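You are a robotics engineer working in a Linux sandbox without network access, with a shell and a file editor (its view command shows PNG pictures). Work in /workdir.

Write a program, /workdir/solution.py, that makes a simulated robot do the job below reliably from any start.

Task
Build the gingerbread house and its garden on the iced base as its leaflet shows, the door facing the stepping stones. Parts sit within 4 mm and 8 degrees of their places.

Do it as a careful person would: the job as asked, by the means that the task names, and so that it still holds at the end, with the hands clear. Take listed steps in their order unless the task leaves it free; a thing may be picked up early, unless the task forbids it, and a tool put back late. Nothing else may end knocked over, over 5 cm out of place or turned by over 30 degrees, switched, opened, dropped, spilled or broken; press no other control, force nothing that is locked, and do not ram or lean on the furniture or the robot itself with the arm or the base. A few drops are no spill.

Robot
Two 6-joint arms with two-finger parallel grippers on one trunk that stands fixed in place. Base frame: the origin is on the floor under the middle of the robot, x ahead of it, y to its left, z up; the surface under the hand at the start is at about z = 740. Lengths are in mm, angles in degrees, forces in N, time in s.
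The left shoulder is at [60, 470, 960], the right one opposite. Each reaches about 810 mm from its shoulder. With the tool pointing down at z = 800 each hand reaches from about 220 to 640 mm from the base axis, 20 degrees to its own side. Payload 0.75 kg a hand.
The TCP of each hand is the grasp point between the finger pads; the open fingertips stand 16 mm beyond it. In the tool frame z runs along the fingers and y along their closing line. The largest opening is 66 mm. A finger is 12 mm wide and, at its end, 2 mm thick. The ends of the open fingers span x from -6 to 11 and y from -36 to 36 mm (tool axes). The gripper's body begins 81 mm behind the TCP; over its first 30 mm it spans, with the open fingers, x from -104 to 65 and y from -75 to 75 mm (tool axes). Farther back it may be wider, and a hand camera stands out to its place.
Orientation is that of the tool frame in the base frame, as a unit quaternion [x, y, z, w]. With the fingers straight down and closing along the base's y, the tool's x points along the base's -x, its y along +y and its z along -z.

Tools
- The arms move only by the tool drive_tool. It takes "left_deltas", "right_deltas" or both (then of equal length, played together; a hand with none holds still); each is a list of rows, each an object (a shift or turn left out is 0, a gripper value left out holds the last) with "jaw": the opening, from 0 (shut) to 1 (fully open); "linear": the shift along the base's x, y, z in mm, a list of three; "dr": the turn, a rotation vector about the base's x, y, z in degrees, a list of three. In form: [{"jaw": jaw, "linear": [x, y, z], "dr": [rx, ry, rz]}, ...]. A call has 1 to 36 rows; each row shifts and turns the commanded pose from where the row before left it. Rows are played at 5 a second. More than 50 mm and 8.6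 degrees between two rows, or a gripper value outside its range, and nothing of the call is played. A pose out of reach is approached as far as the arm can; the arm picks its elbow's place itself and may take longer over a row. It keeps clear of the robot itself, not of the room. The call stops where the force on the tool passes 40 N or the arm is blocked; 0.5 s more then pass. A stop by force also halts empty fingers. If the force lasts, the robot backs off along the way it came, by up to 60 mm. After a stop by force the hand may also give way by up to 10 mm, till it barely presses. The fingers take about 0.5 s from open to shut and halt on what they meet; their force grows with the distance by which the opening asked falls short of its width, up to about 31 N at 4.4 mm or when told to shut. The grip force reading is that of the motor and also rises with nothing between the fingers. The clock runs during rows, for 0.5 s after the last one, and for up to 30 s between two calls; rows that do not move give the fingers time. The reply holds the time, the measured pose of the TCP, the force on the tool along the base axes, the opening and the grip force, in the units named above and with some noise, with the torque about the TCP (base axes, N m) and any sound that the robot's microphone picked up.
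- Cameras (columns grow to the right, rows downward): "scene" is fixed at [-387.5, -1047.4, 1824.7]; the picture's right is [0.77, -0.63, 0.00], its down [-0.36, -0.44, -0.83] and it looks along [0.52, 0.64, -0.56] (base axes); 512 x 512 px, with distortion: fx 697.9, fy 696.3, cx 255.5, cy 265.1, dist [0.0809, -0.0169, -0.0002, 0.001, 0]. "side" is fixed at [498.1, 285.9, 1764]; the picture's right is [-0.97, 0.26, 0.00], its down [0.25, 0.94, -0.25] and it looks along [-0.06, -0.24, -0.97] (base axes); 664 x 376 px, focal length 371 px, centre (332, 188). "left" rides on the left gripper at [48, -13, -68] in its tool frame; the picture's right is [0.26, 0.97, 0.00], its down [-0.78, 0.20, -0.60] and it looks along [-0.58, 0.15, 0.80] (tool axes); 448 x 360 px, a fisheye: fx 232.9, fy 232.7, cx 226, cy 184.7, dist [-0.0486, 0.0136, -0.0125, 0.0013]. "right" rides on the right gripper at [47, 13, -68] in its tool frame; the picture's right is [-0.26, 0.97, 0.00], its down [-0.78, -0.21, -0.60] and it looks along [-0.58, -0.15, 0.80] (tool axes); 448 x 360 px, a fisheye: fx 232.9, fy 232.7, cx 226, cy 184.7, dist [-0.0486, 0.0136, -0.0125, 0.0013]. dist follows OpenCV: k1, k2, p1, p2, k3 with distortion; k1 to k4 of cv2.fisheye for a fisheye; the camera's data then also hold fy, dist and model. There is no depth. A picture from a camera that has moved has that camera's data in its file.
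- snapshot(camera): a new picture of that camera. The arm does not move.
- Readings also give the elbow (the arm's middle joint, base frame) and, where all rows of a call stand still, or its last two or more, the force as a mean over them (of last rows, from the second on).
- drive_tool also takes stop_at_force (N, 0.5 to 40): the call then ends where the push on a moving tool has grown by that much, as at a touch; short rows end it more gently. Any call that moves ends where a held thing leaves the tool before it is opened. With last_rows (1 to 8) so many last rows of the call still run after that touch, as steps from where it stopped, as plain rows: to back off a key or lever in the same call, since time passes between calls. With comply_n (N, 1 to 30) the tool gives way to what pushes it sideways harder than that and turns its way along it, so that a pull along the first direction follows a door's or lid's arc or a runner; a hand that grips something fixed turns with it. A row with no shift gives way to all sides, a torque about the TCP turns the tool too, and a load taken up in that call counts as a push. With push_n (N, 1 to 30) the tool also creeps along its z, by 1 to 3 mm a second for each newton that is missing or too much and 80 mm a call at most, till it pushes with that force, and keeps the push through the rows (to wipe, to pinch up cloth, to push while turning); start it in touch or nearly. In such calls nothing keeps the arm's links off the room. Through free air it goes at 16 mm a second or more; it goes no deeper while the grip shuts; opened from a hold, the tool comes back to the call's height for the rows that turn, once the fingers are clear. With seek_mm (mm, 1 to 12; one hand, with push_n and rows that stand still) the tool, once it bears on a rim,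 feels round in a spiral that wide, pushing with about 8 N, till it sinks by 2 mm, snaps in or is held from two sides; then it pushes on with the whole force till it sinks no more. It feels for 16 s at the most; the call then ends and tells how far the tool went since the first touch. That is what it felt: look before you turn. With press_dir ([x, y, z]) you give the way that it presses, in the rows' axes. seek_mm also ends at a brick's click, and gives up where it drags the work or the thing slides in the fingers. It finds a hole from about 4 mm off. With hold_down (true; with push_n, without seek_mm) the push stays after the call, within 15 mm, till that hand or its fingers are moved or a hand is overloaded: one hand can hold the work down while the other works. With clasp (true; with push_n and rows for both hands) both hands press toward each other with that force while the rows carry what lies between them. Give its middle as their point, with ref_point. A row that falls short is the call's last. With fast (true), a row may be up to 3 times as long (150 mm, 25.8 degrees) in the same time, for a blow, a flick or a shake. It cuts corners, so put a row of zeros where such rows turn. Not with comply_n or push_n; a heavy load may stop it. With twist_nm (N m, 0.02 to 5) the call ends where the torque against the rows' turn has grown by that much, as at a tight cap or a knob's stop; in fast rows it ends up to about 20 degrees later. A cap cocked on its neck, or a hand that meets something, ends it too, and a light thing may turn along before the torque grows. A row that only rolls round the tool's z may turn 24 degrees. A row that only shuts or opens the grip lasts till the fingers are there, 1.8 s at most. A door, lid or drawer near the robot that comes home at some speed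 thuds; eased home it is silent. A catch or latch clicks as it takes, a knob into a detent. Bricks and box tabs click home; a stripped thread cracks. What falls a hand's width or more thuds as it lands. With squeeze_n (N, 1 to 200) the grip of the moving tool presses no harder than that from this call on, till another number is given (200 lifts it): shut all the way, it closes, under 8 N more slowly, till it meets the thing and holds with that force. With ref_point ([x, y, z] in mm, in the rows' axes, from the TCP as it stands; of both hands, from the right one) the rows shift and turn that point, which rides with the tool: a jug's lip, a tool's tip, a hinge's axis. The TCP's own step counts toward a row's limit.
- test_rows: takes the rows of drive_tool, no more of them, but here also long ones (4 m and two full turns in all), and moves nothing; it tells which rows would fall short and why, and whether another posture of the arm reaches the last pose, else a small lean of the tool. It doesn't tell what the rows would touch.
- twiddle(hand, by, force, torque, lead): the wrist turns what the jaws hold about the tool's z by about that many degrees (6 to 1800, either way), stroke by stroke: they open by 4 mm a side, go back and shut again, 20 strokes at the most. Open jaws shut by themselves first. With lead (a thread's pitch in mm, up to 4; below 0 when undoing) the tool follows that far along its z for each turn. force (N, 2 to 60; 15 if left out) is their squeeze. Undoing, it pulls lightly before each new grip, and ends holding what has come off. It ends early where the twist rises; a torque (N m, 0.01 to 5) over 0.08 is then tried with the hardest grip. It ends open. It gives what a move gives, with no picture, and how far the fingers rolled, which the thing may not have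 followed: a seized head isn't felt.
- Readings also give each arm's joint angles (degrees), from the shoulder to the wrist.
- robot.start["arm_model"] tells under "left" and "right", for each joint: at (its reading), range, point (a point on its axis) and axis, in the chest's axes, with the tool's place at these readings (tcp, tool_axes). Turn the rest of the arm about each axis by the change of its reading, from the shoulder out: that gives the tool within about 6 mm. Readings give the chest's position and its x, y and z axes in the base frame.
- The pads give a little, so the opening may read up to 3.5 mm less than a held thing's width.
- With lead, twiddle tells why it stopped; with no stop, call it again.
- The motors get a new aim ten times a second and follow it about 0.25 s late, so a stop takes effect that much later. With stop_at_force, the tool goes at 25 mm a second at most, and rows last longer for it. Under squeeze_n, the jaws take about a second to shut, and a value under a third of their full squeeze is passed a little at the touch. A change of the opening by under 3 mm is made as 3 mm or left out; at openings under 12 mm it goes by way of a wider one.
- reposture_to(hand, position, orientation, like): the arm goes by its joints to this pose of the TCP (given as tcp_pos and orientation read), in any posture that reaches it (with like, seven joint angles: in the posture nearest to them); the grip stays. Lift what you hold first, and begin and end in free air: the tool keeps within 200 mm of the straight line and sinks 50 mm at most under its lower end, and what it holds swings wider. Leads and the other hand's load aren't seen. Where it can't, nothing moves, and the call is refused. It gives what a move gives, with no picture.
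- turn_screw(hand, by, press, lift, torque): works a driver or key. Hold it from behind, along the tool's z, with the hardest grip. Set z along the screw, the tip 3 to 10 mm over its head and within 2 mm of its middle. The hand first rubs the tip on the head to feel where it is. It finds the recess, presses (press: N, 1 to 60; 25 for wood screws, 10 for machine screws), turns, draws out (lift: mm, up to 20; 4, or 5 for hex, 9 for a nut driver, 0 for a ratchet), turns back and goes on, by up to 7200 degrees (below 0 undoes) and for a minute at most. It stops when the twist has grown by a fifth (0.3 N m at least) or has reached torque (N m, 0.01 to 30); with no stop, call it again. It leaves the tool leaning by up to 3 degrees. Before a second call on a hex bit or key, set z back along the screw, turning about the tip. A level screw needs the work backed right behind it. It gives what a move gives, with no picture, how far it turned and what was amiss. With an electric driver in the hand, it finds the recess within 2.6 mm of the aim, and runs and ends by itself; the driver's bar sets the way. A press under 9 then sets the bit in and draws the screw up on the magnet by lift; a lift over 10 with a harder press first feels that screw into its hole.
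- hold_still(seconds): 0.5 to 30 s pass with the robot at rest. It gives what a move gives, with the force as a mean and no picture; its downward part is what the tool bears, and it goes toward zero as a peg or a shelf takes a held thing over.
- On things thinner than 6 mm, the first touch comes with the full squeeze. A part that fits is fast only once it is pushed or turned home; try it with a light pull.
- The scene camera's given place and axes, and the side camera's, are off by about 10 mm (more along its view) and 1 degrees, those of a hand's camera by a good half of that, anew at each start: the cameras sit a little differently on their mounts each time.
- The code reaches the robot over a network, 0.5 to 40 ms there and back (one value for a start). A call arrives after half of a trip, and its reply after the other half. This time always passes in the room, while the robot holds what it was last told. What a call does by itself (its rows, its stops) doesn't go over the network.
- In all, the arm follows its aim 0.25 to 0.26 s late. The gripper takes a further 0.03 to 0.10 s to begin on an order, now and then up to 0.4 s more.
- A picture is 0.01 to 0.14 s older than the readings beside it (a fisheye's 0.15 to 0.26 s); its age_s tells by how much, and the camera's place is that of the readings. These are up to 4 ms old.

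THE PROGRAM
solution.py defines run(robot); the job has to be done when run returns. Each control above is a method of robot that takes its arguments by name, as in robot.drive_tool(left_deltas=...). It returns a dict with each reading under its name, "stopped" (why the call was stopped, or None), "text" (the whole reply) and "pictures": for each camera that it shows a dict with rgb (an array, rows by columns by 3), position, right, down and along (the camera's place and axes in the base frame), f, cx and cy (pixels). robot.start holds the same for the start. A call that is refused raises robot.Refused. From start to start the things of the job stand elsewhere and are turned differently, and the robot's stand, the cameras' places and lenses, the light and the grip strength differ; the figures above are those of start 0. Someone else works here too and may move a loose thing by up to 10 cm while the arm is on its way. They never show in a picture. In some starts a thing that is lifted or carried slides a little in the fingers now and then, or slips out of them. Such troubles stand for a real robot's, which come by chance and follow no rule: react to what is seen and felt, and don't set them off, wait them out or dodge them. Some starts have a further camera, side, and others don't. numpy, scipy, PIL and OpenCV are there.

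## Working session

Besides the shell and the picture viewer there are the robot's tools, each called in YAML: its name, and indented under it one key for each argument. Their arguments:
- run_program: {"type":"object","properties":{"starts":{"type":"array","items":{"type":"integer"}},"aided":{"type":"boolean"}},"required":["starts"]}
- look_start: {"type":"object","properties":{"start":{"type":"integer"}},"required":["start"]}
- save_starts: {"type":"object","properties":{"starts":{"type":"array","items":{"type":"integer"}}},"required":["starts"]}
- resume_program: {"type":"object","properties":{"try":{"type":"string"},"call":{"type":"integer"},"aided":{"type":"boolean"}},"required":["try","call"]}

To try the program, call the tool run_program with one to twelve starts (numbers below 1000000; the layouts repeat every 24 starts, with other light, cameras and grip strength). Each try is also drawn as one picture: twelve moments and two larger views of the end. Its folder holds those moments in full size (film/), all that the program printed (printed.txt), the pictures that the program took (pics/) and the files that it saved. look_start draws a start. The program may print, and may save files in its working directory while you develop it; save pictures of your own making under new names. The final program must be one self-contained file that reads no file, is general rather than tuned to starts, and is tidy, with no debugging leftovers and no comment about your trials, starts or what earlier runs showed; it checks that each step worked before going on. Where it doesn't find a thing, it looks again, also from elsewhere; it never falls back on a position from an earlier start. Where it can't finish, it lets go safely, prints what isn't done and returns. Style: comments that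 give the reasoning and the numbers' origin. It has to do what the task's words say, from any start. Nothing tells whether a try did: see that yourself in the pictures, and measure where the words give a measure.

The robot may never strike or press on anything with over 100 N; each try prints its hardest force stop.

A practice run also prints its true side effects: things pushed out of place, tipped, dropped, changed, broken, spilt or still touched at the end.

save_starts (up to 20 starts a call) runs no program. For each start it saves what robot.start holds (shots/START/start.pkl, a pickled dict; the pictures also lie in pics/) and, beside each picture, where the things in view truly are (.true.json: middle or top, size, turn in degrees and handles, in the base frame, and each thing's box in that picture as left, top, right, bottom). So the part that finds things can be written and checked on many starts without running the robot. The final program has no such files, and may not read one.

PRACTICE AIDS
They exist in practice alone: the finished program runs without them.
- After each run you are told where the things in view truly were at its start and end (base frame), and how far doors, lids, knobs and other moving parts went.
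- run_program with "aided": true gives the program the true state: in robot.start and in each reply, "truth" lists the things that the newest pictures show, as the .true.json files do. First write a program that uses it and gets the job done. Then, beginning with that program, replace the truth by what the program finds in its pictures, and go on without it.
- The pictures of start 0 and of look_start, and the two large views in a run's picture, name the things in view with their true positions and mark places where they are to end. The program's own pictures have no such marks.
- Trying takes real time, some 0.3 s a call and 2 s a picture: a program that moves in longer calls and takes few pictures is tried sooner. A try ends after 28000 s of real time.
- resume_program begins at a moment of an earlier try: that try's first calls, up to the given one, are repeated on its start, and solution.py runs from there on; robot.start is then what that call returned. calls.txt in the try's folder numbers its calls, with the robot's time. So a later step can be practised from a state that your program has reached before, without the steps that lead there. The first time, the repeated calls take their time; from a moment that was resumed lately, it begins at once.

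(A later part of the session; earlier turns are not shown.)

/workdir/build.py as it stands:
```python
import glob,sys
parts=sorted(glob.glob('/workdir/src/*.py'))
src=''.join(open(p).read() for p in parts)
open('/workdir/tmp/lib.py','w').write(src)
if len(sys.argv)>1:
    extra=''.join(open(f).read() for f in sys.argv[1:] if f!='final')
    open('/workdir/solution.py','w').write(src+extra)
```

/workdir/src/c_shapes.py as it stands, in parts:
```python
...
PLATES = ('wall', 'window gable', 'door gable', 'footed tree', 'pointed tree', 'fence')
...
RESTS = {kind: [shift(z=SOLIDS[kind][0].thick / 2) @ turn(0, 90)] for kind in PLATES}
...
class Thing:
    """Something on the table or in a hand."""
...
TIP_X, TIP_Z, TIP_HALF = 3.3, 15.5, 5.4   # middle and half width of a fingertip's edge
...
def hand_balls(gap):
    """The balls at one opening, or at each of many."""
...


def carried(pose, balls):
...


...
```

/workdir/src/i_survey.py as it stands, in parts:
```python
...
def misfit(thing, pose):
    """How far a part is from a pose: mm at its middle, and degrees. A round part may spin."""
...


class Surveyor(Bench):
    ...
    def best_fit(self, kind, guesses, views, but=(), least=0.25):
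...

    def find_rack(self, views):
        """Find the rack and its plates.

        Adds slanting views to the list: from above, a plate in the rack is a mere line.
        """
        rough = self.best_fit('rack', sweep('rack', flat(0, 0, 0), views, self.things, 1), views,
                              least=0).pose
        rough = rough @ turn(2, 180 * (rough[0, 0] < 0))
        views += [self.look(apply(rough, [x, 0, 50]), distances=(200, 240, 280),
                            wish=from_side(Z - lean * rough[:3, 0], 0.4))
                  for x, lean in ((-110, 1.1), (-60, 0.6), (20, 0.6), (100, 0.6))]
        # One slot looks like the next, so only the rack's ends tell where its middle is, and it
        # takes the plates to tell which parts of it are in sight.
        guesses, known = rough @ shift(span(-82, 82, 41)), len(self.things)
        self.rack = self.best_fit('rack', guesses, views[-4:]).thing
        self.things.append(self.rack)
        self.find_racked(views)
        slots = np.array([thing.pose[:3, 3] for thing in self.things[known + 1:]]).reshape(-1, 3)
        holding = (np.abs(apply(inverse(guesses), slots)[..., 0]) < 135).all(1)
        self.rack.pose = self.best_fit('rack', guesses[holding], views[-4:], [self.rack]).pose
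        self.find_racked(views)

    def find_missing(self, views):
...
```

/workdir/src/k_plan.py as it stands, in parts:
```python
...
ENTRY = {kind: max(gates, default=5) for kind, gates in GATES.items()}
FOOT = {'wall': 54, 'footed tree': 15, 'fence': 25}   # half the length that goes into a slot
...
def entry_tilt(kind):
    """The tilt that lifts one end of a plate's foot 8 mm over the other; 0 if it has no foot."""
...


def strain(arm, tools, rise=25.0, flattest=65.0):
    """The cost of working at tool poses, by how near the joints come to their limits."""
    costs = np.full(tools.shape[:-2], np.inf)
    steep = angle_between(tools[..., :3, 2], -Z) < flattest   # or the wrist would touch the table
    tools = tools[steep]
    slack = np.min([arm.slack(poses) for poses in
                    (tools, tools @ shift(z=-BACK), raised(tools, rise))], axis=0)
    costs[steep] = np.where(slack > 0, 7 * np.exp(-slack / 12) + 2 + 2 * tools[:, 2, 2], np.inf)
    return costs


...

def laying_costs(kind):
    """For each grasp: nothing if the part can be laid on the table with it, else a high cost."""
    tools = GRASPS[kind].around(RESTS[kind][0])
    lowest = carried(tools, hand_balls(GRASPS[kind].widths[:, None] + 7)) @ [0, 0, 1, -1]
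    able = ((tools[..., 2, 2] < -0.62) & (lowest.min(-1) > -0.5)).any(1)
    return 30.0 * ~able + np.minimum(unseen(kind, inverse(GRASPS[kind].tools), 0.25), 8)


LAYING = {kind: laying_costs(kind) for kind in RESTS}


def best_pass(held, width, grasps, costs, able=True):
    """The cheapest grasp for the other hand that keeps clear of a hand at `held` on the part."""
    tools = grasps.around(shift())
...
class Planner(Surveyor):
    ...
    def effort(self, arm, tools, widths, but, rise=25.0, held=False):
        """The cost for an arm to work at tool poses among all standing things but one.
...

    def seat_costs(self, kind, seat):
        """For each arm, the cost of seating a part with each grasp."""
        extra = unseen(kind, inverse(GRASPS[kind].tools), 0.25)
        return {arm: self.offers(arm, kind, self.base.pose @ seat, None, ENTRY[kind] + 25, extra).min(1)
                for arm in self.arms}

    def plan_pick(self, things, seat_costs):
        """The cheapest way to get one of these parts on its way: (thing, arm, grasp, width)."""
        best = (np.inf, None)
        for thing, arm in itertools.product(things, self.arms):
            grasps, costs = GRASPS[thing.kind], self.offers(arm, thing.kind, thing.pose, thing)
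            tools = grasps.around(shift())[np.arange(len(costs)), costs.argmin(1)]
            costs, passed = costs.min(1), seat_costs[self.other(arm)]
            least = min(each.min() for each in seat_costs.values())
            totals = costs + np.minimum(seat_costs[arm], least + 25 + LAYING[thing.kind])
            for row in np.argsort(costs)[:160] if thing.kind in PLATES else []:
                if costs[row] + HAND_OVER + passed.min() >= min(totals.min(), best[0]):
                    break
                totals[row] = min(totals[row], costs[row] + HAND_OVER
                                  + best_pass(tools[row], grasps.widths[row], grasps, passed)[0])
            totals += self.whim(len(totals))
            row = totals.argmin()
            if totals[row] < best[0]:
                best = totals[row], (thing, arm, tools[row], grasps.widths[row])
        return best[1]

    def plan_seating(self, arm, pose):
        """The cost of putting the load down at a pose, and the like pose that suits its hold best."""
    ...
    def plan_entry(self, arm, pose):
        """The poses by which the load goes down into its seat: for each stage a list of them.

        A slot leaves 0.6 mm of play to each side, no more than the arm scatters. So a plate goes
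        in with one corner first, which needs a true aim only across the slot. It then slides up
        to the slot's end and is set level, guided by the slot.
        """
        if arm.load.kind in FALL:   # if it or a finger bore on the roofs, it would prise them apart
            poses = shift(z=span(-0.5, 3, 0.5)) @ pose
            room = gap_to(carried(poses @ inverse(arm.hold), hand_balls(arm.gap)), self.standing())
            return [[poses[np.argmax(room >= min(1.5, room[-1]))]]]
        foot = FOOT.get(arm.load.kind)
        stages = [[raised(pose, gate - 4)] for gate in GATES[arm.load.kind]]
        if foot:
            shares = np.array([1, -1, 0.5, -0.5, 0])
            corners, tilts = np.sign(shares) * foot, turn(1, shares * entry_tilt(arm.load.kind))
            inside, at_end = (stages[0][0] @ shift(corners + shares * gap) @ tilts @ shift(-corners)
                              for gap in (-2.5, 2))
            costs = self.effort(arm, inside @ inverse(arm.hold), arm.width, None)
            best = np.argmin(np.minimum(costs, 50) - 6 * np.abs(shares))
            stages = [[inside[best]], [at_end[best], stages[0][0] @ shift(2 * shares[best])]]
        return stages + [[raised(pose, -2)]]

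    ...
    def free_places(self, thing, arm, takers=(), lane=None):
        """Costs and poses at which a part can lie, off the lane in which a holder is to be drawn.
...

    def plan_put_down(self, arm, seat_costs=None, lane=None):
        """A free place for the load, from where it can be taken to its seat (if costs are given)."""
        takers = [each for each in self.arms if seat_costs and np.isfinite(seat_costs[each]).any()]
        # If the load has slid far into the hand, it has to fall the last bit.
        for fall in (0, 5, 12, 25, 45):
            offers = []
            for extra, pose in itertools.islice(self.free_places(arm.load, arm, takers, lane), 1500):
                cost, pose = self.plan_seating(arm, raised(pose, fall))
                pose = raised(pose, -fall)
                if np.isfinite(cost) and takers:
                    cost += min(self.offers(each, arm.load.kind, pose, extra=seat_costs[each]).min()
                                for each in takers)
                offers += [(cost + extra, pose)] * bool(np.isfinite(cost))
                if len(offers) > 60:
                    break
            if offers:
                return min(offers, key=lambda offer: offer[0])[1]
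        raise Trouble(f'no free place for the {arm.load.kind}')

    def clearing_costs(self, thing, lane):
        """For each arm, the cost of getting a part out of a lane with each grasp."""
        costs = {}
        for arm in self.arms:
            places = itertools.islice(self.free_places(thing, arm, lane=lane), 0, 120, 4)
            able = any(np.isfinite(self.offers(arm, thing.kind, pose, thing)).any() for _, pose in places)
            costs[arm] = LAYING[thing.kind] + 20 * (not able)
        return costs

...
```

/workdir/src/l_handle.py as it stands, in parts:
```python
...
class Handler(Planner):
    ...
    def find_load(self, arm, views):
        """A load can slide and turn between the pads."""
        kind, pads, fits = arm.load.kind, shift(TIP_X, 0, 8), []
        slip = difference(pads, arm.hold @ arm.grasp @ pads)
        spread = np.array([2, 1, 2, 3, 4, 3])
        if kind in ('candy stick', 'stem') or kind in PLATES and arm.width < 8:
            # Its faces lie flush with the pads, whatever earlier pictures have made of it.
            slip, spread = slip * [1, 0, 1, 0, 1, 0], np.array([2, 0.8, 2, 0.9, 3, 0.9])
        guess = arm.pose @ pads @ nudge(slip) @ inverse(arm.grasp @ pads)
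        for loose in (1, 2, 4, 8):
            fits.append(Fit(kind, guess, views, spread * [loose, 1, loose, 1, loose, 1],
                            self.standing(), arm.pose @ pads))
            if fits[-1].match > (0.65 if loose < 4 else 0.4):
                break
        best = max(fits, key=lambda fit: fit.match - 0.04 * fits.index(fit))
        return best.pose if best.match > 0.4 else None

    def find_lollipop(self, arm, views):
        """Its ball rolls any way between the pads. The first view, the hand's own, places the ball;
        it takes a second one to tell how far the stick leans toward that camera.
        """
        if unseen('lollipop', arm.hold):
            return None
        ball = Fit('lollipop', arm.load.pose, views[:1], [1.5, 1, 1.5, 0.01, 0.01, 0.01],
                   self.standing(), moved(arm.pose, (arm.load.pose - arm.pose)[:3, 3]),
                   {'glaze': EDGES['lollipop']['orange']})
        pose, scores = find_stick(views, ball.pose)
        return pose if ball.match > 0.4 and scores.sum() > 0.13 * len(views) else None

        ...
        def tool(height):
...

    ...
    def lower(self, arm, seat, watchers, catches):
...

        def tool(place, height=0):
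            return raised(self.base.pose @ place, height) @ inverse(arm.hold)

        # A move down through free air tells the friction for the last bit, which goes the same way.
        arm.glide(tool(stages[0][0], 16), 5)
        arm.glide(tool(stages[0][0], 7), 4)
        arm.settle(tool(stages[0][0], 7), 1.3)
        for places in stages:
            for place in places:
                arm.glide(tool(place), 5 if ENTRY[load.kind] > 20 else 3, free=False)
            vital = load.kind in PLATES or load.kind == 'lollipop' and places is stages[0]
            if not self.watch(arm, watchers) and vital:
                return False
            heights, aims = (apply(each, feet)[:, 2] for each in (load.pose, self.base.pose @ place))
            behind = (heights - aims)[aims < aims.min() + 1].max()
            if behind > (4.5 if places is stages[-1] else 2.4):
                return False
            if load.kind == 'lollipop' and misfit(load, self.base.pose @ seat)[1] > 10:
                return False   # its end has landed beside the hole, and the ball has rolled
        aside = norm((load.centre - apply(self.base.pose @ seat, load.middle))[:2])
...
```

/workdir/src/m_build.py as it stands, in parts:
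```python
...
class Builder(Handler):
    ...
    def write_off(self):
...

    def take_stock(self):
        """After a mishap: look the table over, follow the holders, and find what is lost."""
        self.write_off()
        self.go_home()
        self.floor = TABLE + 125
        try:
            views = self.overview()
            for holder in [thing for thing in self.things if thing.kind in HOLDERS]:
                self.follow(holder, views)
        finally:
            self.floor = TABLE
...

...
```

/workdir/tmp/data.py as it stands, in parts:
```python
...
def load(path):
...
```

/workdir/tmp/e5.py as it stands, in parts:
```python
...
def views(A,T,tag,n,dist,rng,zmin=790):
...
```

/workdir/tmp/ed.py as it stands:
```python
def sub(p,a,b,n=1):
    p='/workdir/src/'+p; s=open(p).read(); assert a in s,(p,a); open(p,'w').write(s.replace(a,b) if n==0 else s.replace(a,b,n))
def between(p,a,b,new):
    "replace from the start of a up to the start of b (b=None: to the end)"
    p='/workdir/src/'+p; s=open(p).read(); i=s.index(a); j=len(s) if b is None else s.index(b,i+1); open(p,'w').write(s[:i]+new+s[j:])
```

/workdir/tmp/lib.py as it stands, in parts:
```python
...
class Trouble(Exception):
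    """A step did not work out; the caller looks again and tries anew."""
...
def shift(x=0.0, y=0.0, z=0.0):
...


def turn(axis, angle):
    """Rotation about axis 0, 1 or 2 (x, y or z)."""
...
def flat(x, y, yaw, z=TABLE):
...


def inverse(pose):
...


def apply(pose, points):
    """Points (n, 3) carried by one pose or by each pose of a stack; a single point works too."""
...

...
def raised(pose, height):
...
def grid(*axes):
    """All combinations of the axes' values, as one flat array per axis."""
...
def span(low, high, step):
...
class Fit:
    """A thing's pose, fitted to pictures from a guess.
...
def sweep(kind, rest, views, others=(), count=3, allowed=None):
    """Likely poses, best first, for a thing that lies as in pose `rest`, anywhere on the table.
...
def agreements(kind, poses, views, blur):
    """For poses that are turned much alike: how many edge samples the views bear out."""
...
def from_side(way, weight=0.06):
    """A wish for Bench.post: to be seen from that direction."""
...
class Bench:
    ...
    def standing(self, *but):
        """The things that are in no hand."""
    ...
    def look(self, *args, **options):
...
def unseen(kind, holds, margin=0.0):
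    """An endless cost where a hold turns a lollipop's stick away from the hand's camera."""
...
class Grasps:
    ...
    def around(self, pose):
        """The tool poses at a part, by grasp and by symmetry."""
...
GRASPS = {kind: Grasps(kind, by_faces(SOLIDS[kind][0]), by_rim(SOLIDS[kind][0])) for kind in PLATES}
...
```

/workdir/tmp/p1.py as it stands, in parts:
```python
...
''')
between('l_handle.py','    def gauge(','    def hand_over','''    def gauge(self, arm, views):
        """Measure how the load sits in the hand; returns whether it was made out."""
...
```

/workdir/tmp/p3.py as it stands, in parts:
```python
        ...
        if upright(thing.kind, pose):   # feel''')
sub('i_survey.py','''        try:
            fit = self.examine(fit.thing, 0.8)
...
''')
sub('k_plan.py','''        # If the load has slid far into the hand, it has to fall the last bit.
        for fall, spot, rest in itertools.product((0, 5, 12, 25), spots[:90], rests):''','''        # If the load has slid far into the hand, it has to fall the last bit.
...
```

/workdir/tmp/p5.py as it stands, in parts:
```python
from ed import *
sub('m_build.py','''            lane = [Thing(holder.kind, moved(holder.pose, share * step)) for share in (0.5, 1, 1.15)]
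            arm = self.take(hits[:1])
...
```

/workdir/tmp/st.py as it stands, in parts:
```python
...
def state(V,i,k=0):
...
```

View /workdir/tmp/a.png

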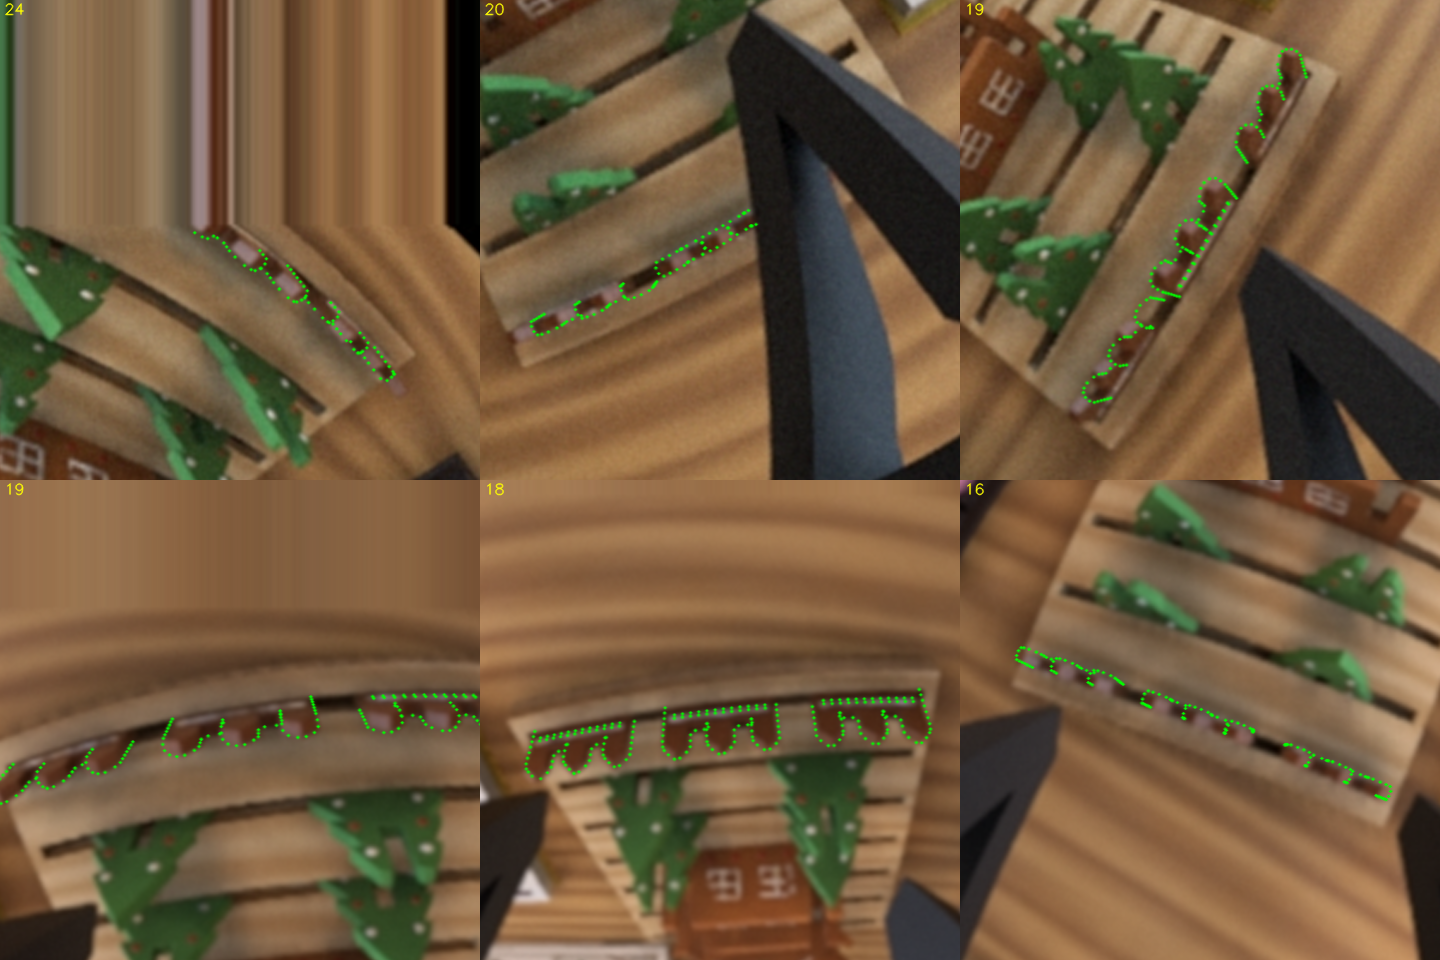

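```bash
cd /workdir && sed -n 110,118p src/c_shapes.py && cat > tmp/p.py <<'EOF'
import sys,re; sys.path.insert(0,'tmp')
from ed import *
# rack views
between('i_survey.py','    def find_rack(self','        # One slot looks like the next','''    def rack_views(self, pose):
        """Slanting views: from above, a plate is a mere line, and a bare slot passes for a fence."""
        pose = pose @ turn(2, 180 * (pose[0, 0] < 0))
        return [self.look(apply(pose, [x, 0, 50]), distances=(200, 240, 280),
                          wish=from_side(Z - lean * pose[:3, 0], 0.4))
                for x, lean in ((-110, 1.1), (-60, 0.6), (20, 0.6), (100, 0.6))]

    def find_rack(self, views):
        """Find the rack and its plates, adding to the views."""
        rough = self.best_fit('rack', sweep('rack', flat(0, 0, 0), views, self.things, 1), views,
                              least=0).pose
        views += self.rack_views(rough)
''')
sub('m_build.py','''        self.write_off()
        self.find_missing(views)
''','''        self.write_off()
        if set(self.missing) & set(PLATES):
            with contextlib.suppress(Trouble):
                views += self.rack_views(self.rack.pose)
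        self.find_missing(views)
''')
# strain
sub('k_plan.py','''    costs[steep] = np.where(slack > 0, 7 * np.exp(-slack / 12) + 2 + 2 * tools[:, 2, 2], np.inf)
''','''    # Within a few degrees of a limit, a joint's order cannot lead it by its sag and friction.
    near = 7 * np.exp(-np.abs(slack) / 12) + 6 * np.exp(-np.abs(slack) / 3)
    costs[steep] = np.where(slack > 0, near + 2 + 2 * tools[:, 2, 2], np.inf)
''')
between('k_plan.py','    def seat_costs','    def plan_pick','''    def seat_costs(self, kind, seat):
        """For each arm, the cost of seating a part with each grasp, and of tilting it for that."""
        pose, extra = self.base.pose @ seat, unseen(kind, inverse(GRASPS[kind].tools), 0.25)
        costs = {}
        for arm in self.arms:
            offers = self.offers(arm, kind, pose, None, ENTRY[kind] + 25, extra)
            if kind in FOOT:
                able = np.where(np.isfinite(offers).any(1), -GRASPS[kind].costs, np.inf)
                tilted = raised(pose, 9) @ turn(1, entry_tilt(kind) * np.array([-1, 1]))
                offers += 0.5 * np.min([self.offers(arm, kind, each, None, 16, able).clip(0, 12)
                                        for each in tilted], axis=0)
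            costs[arm] = offers.min(1)
        return costs

''')
sub('k_plan.py','''            shares = np.array([1, -1, 0.5, -0.5, 0])''','''            shares = np.array([0, 0.5, -0.5, 1, -1])''')
sub('k_plan.py','''            costs = self.effort(arm, inside @ inverse(arm.hold), arm.width, None)
            best = np.argmin(np.minimum(costs, 50) - 6 * np.abs(shares))
''','''            costs = self.effort(arm, inside @ inverse(arm.hold), arm.width, None, 16, True)
            best = np.argmin(costs - 6 * np.abs(shares))
''')
between('k_plan.py','def laying_costs','LAYING = ','''def laying_costs(kind):
    """For each grasp: nothing if the part can be laid on the table with it, else a high cost."""
    def unable(rest):
        tools = GRASPS[kind].around(rest)
        lowest = carried(tools, hand_balls(GRASPS[kind].widths[:, None] + 7)) @ [0, 0, 1, -1]
        return ~((tools[..., 2, 2] < -0.62) & (lowest.min(-1) > -0.5)).any(1)

    costs = 30.0 * unable(RESTS[kind][0]) + unseen(kind, inverse(GRASPS[kind].tools), 0.25).clip(0, 8)
    # A stem may have to be stood up before it can be taken from above, as a narrow seat needs.
    return costs + 12 * unable(RESTS[kind][-1]) * (kind == 'stem')


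''')
between('k_plan.py','    def plan_put_down','    def clearing_costs','''    def plan_put_down(self, arm, seat_costs=None, lane=None):
        """A free place for the load. If costs are given, it is one from where the load can be taken
        to its seat, or failing that, from where it can be laid down anew.
        """
        kind, aims = arm.load.kind, [{}]
        if seat_costs:
            aims = [{each: costs for each, costs in seat_costs.items() if np.isfinite(costs).any()},
                    dict.fromkeys(self.arms, LAYING[kind])]
        # If the load has slid far into the hand, it has to fall the last bit.
        for fall, takers in itertools.product((0, 5, 12, 25, 45), aims):
            offers = []
            for extra, pose in itertools.islice(self.free_places(arm.load, arm, takers, lane), 1500):
                cost, pose = self.plan_seating(arm, raised(pose, fall))
                pose = raised(pose, -fall)
                if np.isfinite(cost) and takers:
                    cost += min(self.offers(each, kind, pose, extra=costs).min()
                                for each, costs in takers.items())
                offers += [(cost + extra, pose)] * bool(np.isfinite(cost))
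                if len(offers) > 60:
                    break
            if offers:
                return min(offers, key=lambda offer: offer[0])[1]
        raise Trouble(f'no free place for the {kind}')

''')
sub('l_handle.py','''        for places in stages:
            for place in places:
''','''        for places in stages:
            if not np.isfinite(self.effort(arm, tool(seat)[None], arm.width, None, 0, True)):
                return False   # the load has turned in the hand, which would now brush something
            for place in places:
''')
between('l_handle.py','        for loose in (1, 2, 4, 8):','    def find_lollipop','''
        def fit(guess, loose):
            return Fit(kind, guess, views, spread * [loose, 1, loose, 1, loose, 1], self.standing(),
                       arm.pose @ pads)

        for loose in (1, 2, 4, 8):
            fits.append(fit(guess, loose))
            if fits[-1].match > (0.65 if loose < 4 else 0.4):
                break
        best = max(fits, key=lambda fit: fit.match - 0.04 * fits.index(fit))
        if best.match < 0.55 and len(views) > 1:   # it may be too far off for a fit to get there
            x, z, angle = grid(span(-18, 18, 2), span(-18, 18, 2), span(-32, 32, 4))
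            guesses = arm.pose @ pads @ shift(x, 0, z) @ turn(1, angle) @ inverse(arm.grasp @ pads)
            scores = agreements(kind, guesses, views, 2)
            for _ in range(4):
                top = scores.argmax()
                scores[np.hypot(x - x[top], z - z[top]) + np.abs(angle - angle[top]) / 3 < 7] = 0
                best = max(best, fit(guesses[top], 1), key=lambda fit: fit.match)
        return best.pose if best.match > 0.4 else None

''')
EOF
python3 tmp/p.py; python3 build.py; cd tmp; cat > t3.py <<'EOF'
from st import *
import time,sys
rng=np.random.default_rng(1); n=ok=wrong=0; t0=time.time()
for run in ('035_start128','035_start124','035_start125'):
    V,L=load(run)
    for i in range(len(V)-2):
        held=[t for t in V[i].d['things'] if t[3]]
        if held and V[i+1].d['arm']!=V[i].d['arm'] and [t for t in V[i+1].d['things'] if t[3]] and V[i+1].d['t']-V[i].d['t']<15 and rng.random()<.5:
            b=state(V,i,int(run[-3:])); arm=[a for a in b.arms if a.load]
            if not arm or arm[0].name!=V[i].d['arm']: continue
            arm=arm[0]; arm.width=6; true=b.find_load(arm,V[i:i+2])
            if true is None: print('none',run,i); continue
            pads=shift(TIP_X,0,8)
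            arm.hold=pads@shift(rng.uniform(-8,8),0,rng.uniform(-10,10))@turn(1,rng.uniform(-20,20))@inverse(pads)@arm.hold
            p=b.find_load(arm,V[i:i+2]); n+=1
            e=(99,99) if p is None else misfit(Thing(arm.load.kind,p),true); ok+=e[0]<2 and e[1]<3; wrong+=p is not None and not(e[0]<2 and e[1]<3)
            if not(e[0]<2 and e[1]<3): print(run,i,arm.load.kind,np.round(e,1))
print(n,ok,wrong,time.time()-t0)
EOF
python3 t3.py
```

```text
RESTS = {kind: [shift(z=SOLIDS[kind][0].thick / 2) @ turn(0, 90)] for kind in PLATES}
RESTS.update({'roof': [shift()], 'candy stick': [shift(z=4.5) @ turn(0, 90)],
              'lollipop': [shift(z=BALL_RADIUS) @ turn(0, 79.8)],
              'stem': [shift(z=9.2) @ turn(0, 99.4) @ shift(z=-19), shift()],
              'cap': [shift(), shift(z=15.3) @ turn(0, 180)]})


class Thing:
    """Something on the table or in a hand."""
035_start128 92 fence [10.   2.2]
none 035_start124 75
035_start125 59 footed tree [1.6 4.4]
20 18 2 191.56312370300293
```

```bash
cd /workdir && grep -c "rack_views" src/i_survey.py src/m_build.py && grep -n "def unable\|def fit(guess\|which would now brush" src/*.py && python3 build.py && cat tmp/all.sh && cat tmp/fake2.py
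```

```text
src/i_survey.py:2
src/m_build.py:1
src/k_plan.py:58:    def unable(rest):
src/l_handle.py:88:        def fit(guess, loose):
src/l_handle.py:227:                return False   # the load has turned in the hand, which would now brush something
#!/bin/bash
cd /workdir/tmp; export OMP_NUM_THREADS=1 OPENBLAS_NUM_THREADS=1
python3 fake2.py 0 1 2 3 4 5 6 7 8 9 10 11 > f1.txt 2>&1 &
python3 fake2.py 12 13 14 15 16 17 18 19 20 21 22 23 > f2.txt 2>&1; wait
# kinematic stand-in with perfect perception: checks that planning and paths work
import pickle,sys,numpy as np,os,time,traceback
from world import *
import lib as S
class R:
    class Refused(Exception): pass
    def __init__(s,k):
        s.start=pickle.load(open(f'/workdir/shots/{k}/start.pkl','rb')); s.r=dict(s.start); s.T={n:S.Arm(s,n).pose for n in('left','right')}; s.rows=0
    def out(s,n):
        T=s.T[n]; s.r.update({n+'_tcp_pos':T[:3,3],n+'_orientation':S.Rotation.from_matrix(T[:3,:3]).as_quat(),n+'_joint angles':np.insert(S.Chain(n).solve(T),2,0),'stopped':None}); return dict(s.r)
    def reposture_to(s,hand,**k): return s.out(hand)
    def drive_tool(s,**k):
        for n in s.T:
            if n+'_deltas' in k:
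                for row in k[n+'_deltas']:
                    s.T[n]=S.moved(s.T[n],np.r_[row['linear'],row['dr']]); s.rows+=1
                    if 'jaw' in row: s.r[n+"_finger_gap"]=row["jaw"]*66 if row["jaw"]*66>4 else s.width; s.r[n+"_grip_force"]=10
                s.rows+=2.5
                return s.out(n)
    def snapshot(s,camera): return {'pictures':s.start['pictures']}
class F:
    def __init__(s,kind,guess,views,*a,**k): s.pose=guess; s.match=s.share=1; s.count=100; s.thing=Thing(kind,guess); s.views=views; s.step=np.zeros(6)
S.Fit=F; S.Arm.order_for=lambda s,q,lead=0: s.forward(q); S.Builder.calibrate=lambda s,n:None; S.Builder.lower=lambda s,arm,seat,*a:(arm.glide(s.base.pose@seat@inverse(arm.hold)),True)[1]
import world as W; W.R0=R
def wrapm(name,g):
    f=getattr(S.Builder,name); setattr(S.Builder,name,lambda s,*a,**k:(g(s,*a),f(s,*a,**k))[1])
wrapm('close_on',lambda s,arm,t,g,w:setattr(s.robot,'width',w-1))
wrapm('pick',lambda s,t,arm,*a:print(t.kind[:4]+':'+arm.name[0].upper(),end='',flush=True))
wrapm('hand_over',lambda s,*a:print('~',end='')); wrapm('put_down',lambda s,*a:print('_',end=' ')); wrapm('drag',lambda s,h,st:(setattr(s.robot,'width',0),print(h.kind,st[:2],end=' ')))
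wrapm('seat',lambda s,arm,seat:print('>%s%.0f'%(arm.name[0].upper(),s.plan_seating(arm,s.base.pose@seat)[0]),end=' '))
if __name__=='__main__':
  for k in map(int,sys.argv[1:]):
    t0=time.time(); b=world(k,S.Builder); b.rack_place=Thing('rack',b.rack.pose); print(k,end=' ')
    try:
        for arm in sorted(b.arms,key=lambda a:-abs(a.pose[1,3])): b.travel(arm,arm.home,shoo=False)
        b.arrange()
        for n in range(70):
            b.idle+=1; m=len(b.todo())
            if b.step(): break
            if len(b.todo())<m: b.idle=0
        else: print('ENDLESS',b.todo()[0][0])
    except Trouble as e: print('TROUBLE',e,[(f.name,f.lineno) for f in traceback.extract_tb(e.__traceback__)][1:],end=' ')
    print('| %.0f s sim, %.0f cpu'%(b.robot.rows*.2,time.time()-t0))
```

```bash
cd /workdir && ls && ls tmp | head -100 && cat build.py && cat tmp/all.sh && cat tmp/fake2.py && wc -l src/*.py
```

```text
build.py
note.txt
pics
runs
shots
solution.py
src
src_v1
src_v2
src_v3
src_v4
src_v5
src_v6
start0
tmp
CAL.pkl
D.pkl
RC.pkl
S.pkl
a.png
a.txt
all.sh
all0.png
all1.png
an6.py
an6b.py
an6c.py
an6d.py
an8.py
an9.py
b.png
b.txt
ba.py
ba2.py
ba3.py
c1.py
c2.py
c3.py
cal0.py
cam.py
cap.py
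cap2.py
chk.py
chk2.py
d1.py
d10.py
d11.py
d2.py
d3.py
d4.py
d5.py
d6.py
d7.py
d8.py
d9.py
data.py
dbg.py
e1.py
e10.py
e11.py
e12.py
e13.py
e14.py
e15.py
e16.py
e17.py
e2.py
e20.py
e3.py
e4.py
e5.py
e6.py
e7.py
e8.py
e9.py
e9b.py
ed.py
est.py
ev.py
ex.py
f1.txt
f2.txt
f3.py
f4.py
fake.py
fake2.py
fr.py
g1.py
g2.py
gp.py
h1.py
kfit.py
kfit2.py
kin.py
lg.py
lg2.py
lg3.py
lg4.py
lg5.py
lib.py
lib_extra.py
log.pkl
lst.py
m1.py
m2.py
m3.py
m4.py
m5.py
m6.py
m7.py
map.py
mv.py
mv2.py
mv3.py
mv4.py
import glob,sys
parts=sorted(glob.glob('/workdir/src/*.py'))
src=''.join(open(p).read() for p in parts)
open('/workdir/tmp/lib.py','w').write(src)
if len(sys.argv)>1:
    extra=''.join(open(f).read() for f in sys.argv[1:] if f!='final')
    open('/workdir/solution.py','w').write(src+extra)
#!/bin/bash
cd /workdir/tmp; export OMP_NUM_THREADS=1 OPENBLAS_NUM_THREADS=1
python3 fake2.py 0 1 2 3 4 5 6 7 8 9 10 11 > f1.txt 2>&1 &
python3 fake2.py 12 13 14 15 16 17 18 19 20 21 22 23 > f2.txt 2>&1; wait
# kinematic stand-in with perfect perception: checks that planning and paths work
import pickle,sys,numpy as np,os,time,traceback
from world import *
import lib as S
class R:
    class Refused(Exception): pass
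    def __init__(s,k):
        s.start=pickle.load(open(f'/workdir/shots/{k}/start.pkl','rb')); s.r=dict(s.start); s.T={n:S.Arm(s,n).pose for n in('left','right')}; s.rows=0
    def out(s,n):
        T=s.T[n]; s.r.update({n+'_tcp_pos':T[:3,3],n+'_orientation':S.Rotation.from_matrix(T[:3,:3]).as_quat(),n+'_joint angles':np.insert(S.Chain(n).solve(T),2,0),'stopped':None}); return dict(s.r)
    def reposture_to(s,hand,**k): return s.out(hand)
    def drive_tool(s,**k):
        for n in s.T:
            if n+'_deltas' in k:
                for row in k[n+'_deltas']:
                    s.T[n]=S.moved(s.T[n],np.r_[row['linear'],row['dr']]); s.rows+=1
                    if 'jaw' in row: s.r[n+"_finger_gap"]=row["jaw"]*66 if row["jaw"]*66>4 else s.width; s.r[n+"_grip_force"]=10
                s.rows+=2.5
                return s.out(n)
    def snapshot(s,camera): return {'pictures':s.start['pictures']}
class F:
    def __init__(s,kind,guess,views,*a,**k): s.pose=guess; s.match=s.share=1; s.count=100; s.thing=Thing(kind,guess); s.views=views; s.step=np.zeros(6)
S.Fit=F; S.Arm.order_for=lambda s,q,lead=0: s.forward(q); S.Builder.calibrate=lambda s,n:None; S.Builder.lower=lambda s,arm,seat,*a:(arm.glide(s.base.pose@seat@inverse(arm.hold)),True)[1]
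import world as W; W.R0=R
def wrapm(name,g):
    f=getattr(S.Builder,name); setattr(S.Builder,name,lambda s,*a,**k:(g(s,*a),f(s,*a,**k))[1])
wrapm('close_on',lambda s,arm,t,g,w:setattr(s.robot,'width',w-1))
wrapm('pick',lambda s,t,arm,*a:print(t.kind[:4]+':'+arm.name[0].upper(),end='',flush=True))
wrapm('hand_over',lambda s,*a:print('~',end='')); wrapm('put_down',lambda s,*a:print('_',end=' ')); wrapm('drag',lambda s,h,st:(setattr(s.robot,'width',0),print(h.kind,st[:2],end=' ')))
wrapm('seat',lambda s,arm,seat:print('>%s%.0f'%(arm.name[0].upper(),s.plan_seating(arm,s.base.pose@seat)[0]),end=' '))
if __name__=='__main__':
  for k in map(int,sys.argv[1:]):
    t0=time.time(); b=world(k,S.Builder); b.rack_place=Thing('rack',b.rack.pose); print(k,end=' ')
    try:
        for arm in sorted(b.arms,key=lambda a:-abs(a.pose[1,3])): b.travel(arm,arm.home,shoo=False)
        b.arrange()
        for n in range(70):
            b.idle+=1; m=len(b.todo())
            if b.step(): break
            if len(b.todo())<m: b.idle=0
        else: print('ENDLESS',b.todo()[0][0])
    except Trouble as e: print('TROUBLE',e,[(f.name,f.lineno) for f in traceback.extract_tb(e.__traceback__)][1:],end=' ')
    print('| %.0f s sim, %.0f cpu'%(b.robot.rows*.2,time.time()-t0))
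   129 src/a_maths.py
    72 src/b_kin.py
   207 src/c_shapes.py
   146 src/d_edges.py
   361 src/e_vision.py
   176 src/f_arm.py
   211 src/g_bench.py
    58 src/h_calibrate.py
   309 src/i_survey.py
    89 src/j_grasps.py
   423 src/k_plan.py
   330 src/l_handle.py
   273 src/m_build.py
  2784 total
```

```bash
cd /workdir && cat tmp/dbg.py && cat tmp/e16.py && cat tmp/s1.py && cat tmp/s2.py && df -h . && du -sh runs
```

```text
# ---- development only ----
import resource, pickle, time, traceback, os
np.set_printoptions(precision=2,suppress=True,linewidth=170)
NOTE=open('note.txt','w'); T0=time.time(); VIEWS=[]; MOVES=[]; NOW={'t':0,'calls':0,'wait':0}
def say(*a): print('[%4.0f %4.0f %3d]'%(time.time()-T0,NOW['t'],len(VIEWS)),*a,file=NOTE,flush=True)
class Spy:
    def __init__(s,r): s.r=r; s.start=r.start; s.Refused=r.Refused
    def __getattr__(s,n):
        def f(**kw):
            t=time.time()
            try: r=getattr(s.r,n)(**kw)
            except s.Refused as e: say('REFUSED',n,str(e)[:110]); raise
            NOW['wait']+=time.time()-t; NOW['calls']+=1; NOW['t']=r.get('t',NOW['t']); NOW['last']=r
            if r.get('stopped'): say('STOP',r['stopped'])
            return r
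        return f
def wrap_method(cls,name):
    def deco(g):
        f=getattr(cls,name); setattr(cls,name,lambda s,*a,**k:g(f,s,*a,**k))
    return deco
@wrap_method(Bench,'snap')
def _(f,s,arm):
    v=f(s,arm); v.index=len(VIEWS); r=NOW['last']; p=r['pictures'][arm.name]
    VIEWS.append(dict(pic={**p,'rgb':cv2.imencode('.png',p['rgb'])[1]},pose=v.pose,hands=v.hands,balance=v.balance,arm=arm.name,reading=arm.reading,zero=arm.zero,mount=arm.mount,truth=r.get('truth'),
        things=[(t.kind,t.pose.copy(),t.seat is not None,any(a.load is t for a in s.arms)) for t in s.things],call=NOW['calls'],t=NOW['t']))
    return v
@wrap_method(Arm,'follow')
def _(f,s,path,*a,**k):
    q0=s.q; f(s,path,*a,**k); MOVES.append((s.name,q0,path[-1],s.q,s.trim.copy(),np.diff(np.vstack([q0,path]),axis=0)[-1],len(path)))
DONE=[0,0]
def dump():
    while DONE[0]<len(VIEWS):
        a,b=DONE[0],min(DONE[0]+90,len(VIEWS)); pickle.dump(dict(views=VIEWS[a:b],moves=MOVES[DONE[1]:]),open('log_%04d.pkl'%a,'wb')); DONE[:]=b,len(MOVES); VIEWS[a:b]=[0]*(b-a)
def finish():
    dump(); say('end; waited %.0f cpu %.0f calls %d rss %d'%(NOW['wait'],time.process_time(),NOW['calls'],resource.getrusage(0).ru_maxrss/1024))
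def trace(cls,name,show=lambda s,a,r:''):
    @wrap_method(cls,name)
    def _(f,s,*a,**k):
        try: r=f(s,*a,**k)
        except Trouble as e:
            if not hasattr(e,'told'): e.told=1; say(name,'TROUBLE',e,[(x.name,x.lineno) for x in traceback.extract_tb(e.__traceback__) if x.name not in('_','<lambda>')])
            raise
        t=show(s,a,r)
        if t is not None: say(name,t)
        return r
def tinfo(t): return '%s %s'%(t.kind,t.centre.round())
trace(Handler,'pick',lambda s,a,r:'%s %s %s tilt %.0f gap %.1f slack %.0f'%(r,tinfo(a[0]),a[1].name,angle_between(a[1].pose[:3,2],-Z),a[1].gap,a[1].slack(a[1].pose)))
trace(Handler,'hand_over',lambda s,a,r:'%s'%s.other(a[0]).pose[:3,3].round()); trace(Handler,'put_down',lambda s,a,r:a[1][:3,3].round()); trace(Handler,'drag',lambda s,a,r:'%s %s'%(tinfo(a[0]),a[1]))
trace(Builder,'find_holder',lambda s,a,r:'%s %.0f'%(tinfo(a[0]),yaw_of(a[0].pose)))
LASTFIT=[]
@wrap_method(Fit,'__init__')
def _(f,s,*a,**k): f(s,*a,**k); LASTFIT.append(s); del LASTFIT[:-12]
def finfo(f): return 'm%.2f n%d %s'%(f.match,f.count,f.step.round(1))
STK=[]
_fs=find_stick
def find_stick(views,pose):
    r=_fs(views,pose); STK[:]=['sc %s turn %.0f'%(r[1],angle_between(r[0][:3,2],pose[:3,2]))]; return r
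@wrap_method(Handler,'gauge')
def _(f,s,arm,views):
    LASTFIT.clear(); STK.clear(); r=f(s,arm,views); b=max(LASTFIT,key=lambda x:x.match-.03*LASTFIT.index(x)); at=''
    if LOW:
        Q=inverse(s.base.pose@LOW[0])@arm.load.pose
        at='AT %s'%difference(np.eye(4),Q).round(1) if not STK else 'TIP %s lean %.0f'%((apply(Q,-BALL*Z)+BALL*Z).round(1),angle_between(Q[:3,2],Z))
    say('  gauge v%d'%len(views),'' if r else 'UNSEEN','try%d'%LASTFIT.index(b),finfo(b),*STK,at); return r
trace(Handler,'sight_base',lambda s,a,r:None if min(f.match for f in LASTFIT[-1-len(a[0]):])>.7 and max(norm(f.step[:3]) for f in LASTFIT[-1-len(a[0]):])<2 else ' | '.join('m%.2f n%d %s'%(f.match,f.count,f.step[:3].round(1)) for f in LASTFIT[-1-len(a[0]):]))
trace(Builder,'inspect',lambda s,a,r:tinfo(a[0])+finfo(LASTFIT[-1]))
trace(Builder,'verify',lambda s,a,r:('SEATED ' if a[0].seat is not None else 'UNSEATED ')+tinfo(a[0])+finfo(LASTFIT[-1]))
trace(Builder,'review',lambda s,a,r:'done')
def after(b): pass
trace(Builder,'follow',lambda s,a,r:tinfo(a[0])+finfo(LASTFIT[-1]))
trace(Builder,'take_stock',lambda s,a,r:'missing %s'%s.missing)
trace(Builder,'prepare',lambda s,a,r:'missing %s %s'%(s.missing,[tinfo(t) for t in s.things if t.kind not in PLATES]))
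trace(Builder,'step',lambda s,a,r:None)
@wrap_method(Handler,'close_on')
def _(f,s,arm,thing,grasp,width):
    say('  pregrasp',finfo(LASTFIT[-1]))
    try: f(s,arm,thing,grasp,width)
    finally: say('  closed %.1f/%.0f force %.1f'%(arm.gap,width,NOW['last'][arm.name+'_grip_force']),difference(np.eye(4),inverse(thing.pose@grasp)@arm.pose).round(1))
LOW=[]
@wrap_method(Handler,'lower')
def _(f,s,arm,seat,*a):
    LOW.append(seat); say('lower',arm.load.kind,arm.name,'tilt %.0f slack %.0f'%(angle_between(arm.pose[:3,2],-Z),arm.slack(arm.pose))); B[:]=[s]
    try: return f(s,arm,seat,*a)
    finally: LOW.clear()
B=[]
@wrap_method(Arm,'glide')
def _(f,s,goal,*a,**k):
    f(s,goal,*a,**k)
    if LOW:
        P=inverse(B[0].base.pose@LOW[0]); say('    aim',(P@goal@s.hold)[:3,3].round(1),'err',difference(P@goal@s.hold,P@s.load.pose).round(1))
@wrap_method(Surveyor,'confirm')
def _(f,s,fit):
    r=f(s,fit); say('confirm',fit.thing.kind,fit.thing.centre.round(),round(fit.match,2),bool(r),finfo(LASTFIT[-1]),len(LASTFIT[-1].views)); return r
SKIP=[]; LIMIT=[1e9]; MAXSET=[99]
@wrap_method(Planner,'todo')
def _(f,s): return [p for p in f(s) if p[0] not in SKIP]
@wrap_method(Builder,'step')
def _(f,s):
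    if NOW['t']>LIMIT[0] or s.setbacks>MAXSET[0]: raise TimeoutError('time')
    if len(VIEWS)-DONE[0]>60: dump()
    try: return f(s)
    except Trouble: raise
    except Exception: say(traceback.format_exc()); raise
def layout(robot):
    b=[t for t in robot.start['truth'] if 'base' in t['name']][0]['centre']
    return min(BASES,key=lambda k:norm(np.array(BASES[k])-b[:2]))
HOUSE=['wall','window gable','door gable','roof','candy stick']; GARDEN=[k for k in RESTS if k not in HOUSE]
def run(robot):
    setup(robot); b=Builder(Spy(robot))
    try: b.work(); b.wind_up(); after(b); say('TODO',[k for k,_ in b.todo()])
    except Exception: say(traceback.format_exc()); b.snap(b.arms[0])
    finish()
BASES={0: (505, 56), 1: (556, 67), 2: (472, 41), 3: (449, 77), 4: (506, 42), 5: (544, 73), 6: (509, 30), 7: (552, -20), 8: (552, -70), 9: (447, -7), 10: (509, -70), 11: (556, -12), 12: (566, 28), 13: (527, -49), 14: (538, 37), 15: (531, -86), 16: (632, -109), 17: (537, 42), 18: (535, -165), 19: (536, -48), 20: (538, -41), 21: (538, 41), 22: (539, 89), 23: (563, -21)}
def setup(robot):
    LIMIT[0]=3400; MAXSET[0]=3
def setup(robot):
    LIMIT[0]=1300; MAXSET[0]=3; SKIP[:]=HOUSE+['footed tree','pointed tree','fence']
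Filesystem      Size  Used Avail Use% Mounted on
/dev/vda        252G  2.9G   79G   4% /
1.3G	runs
```

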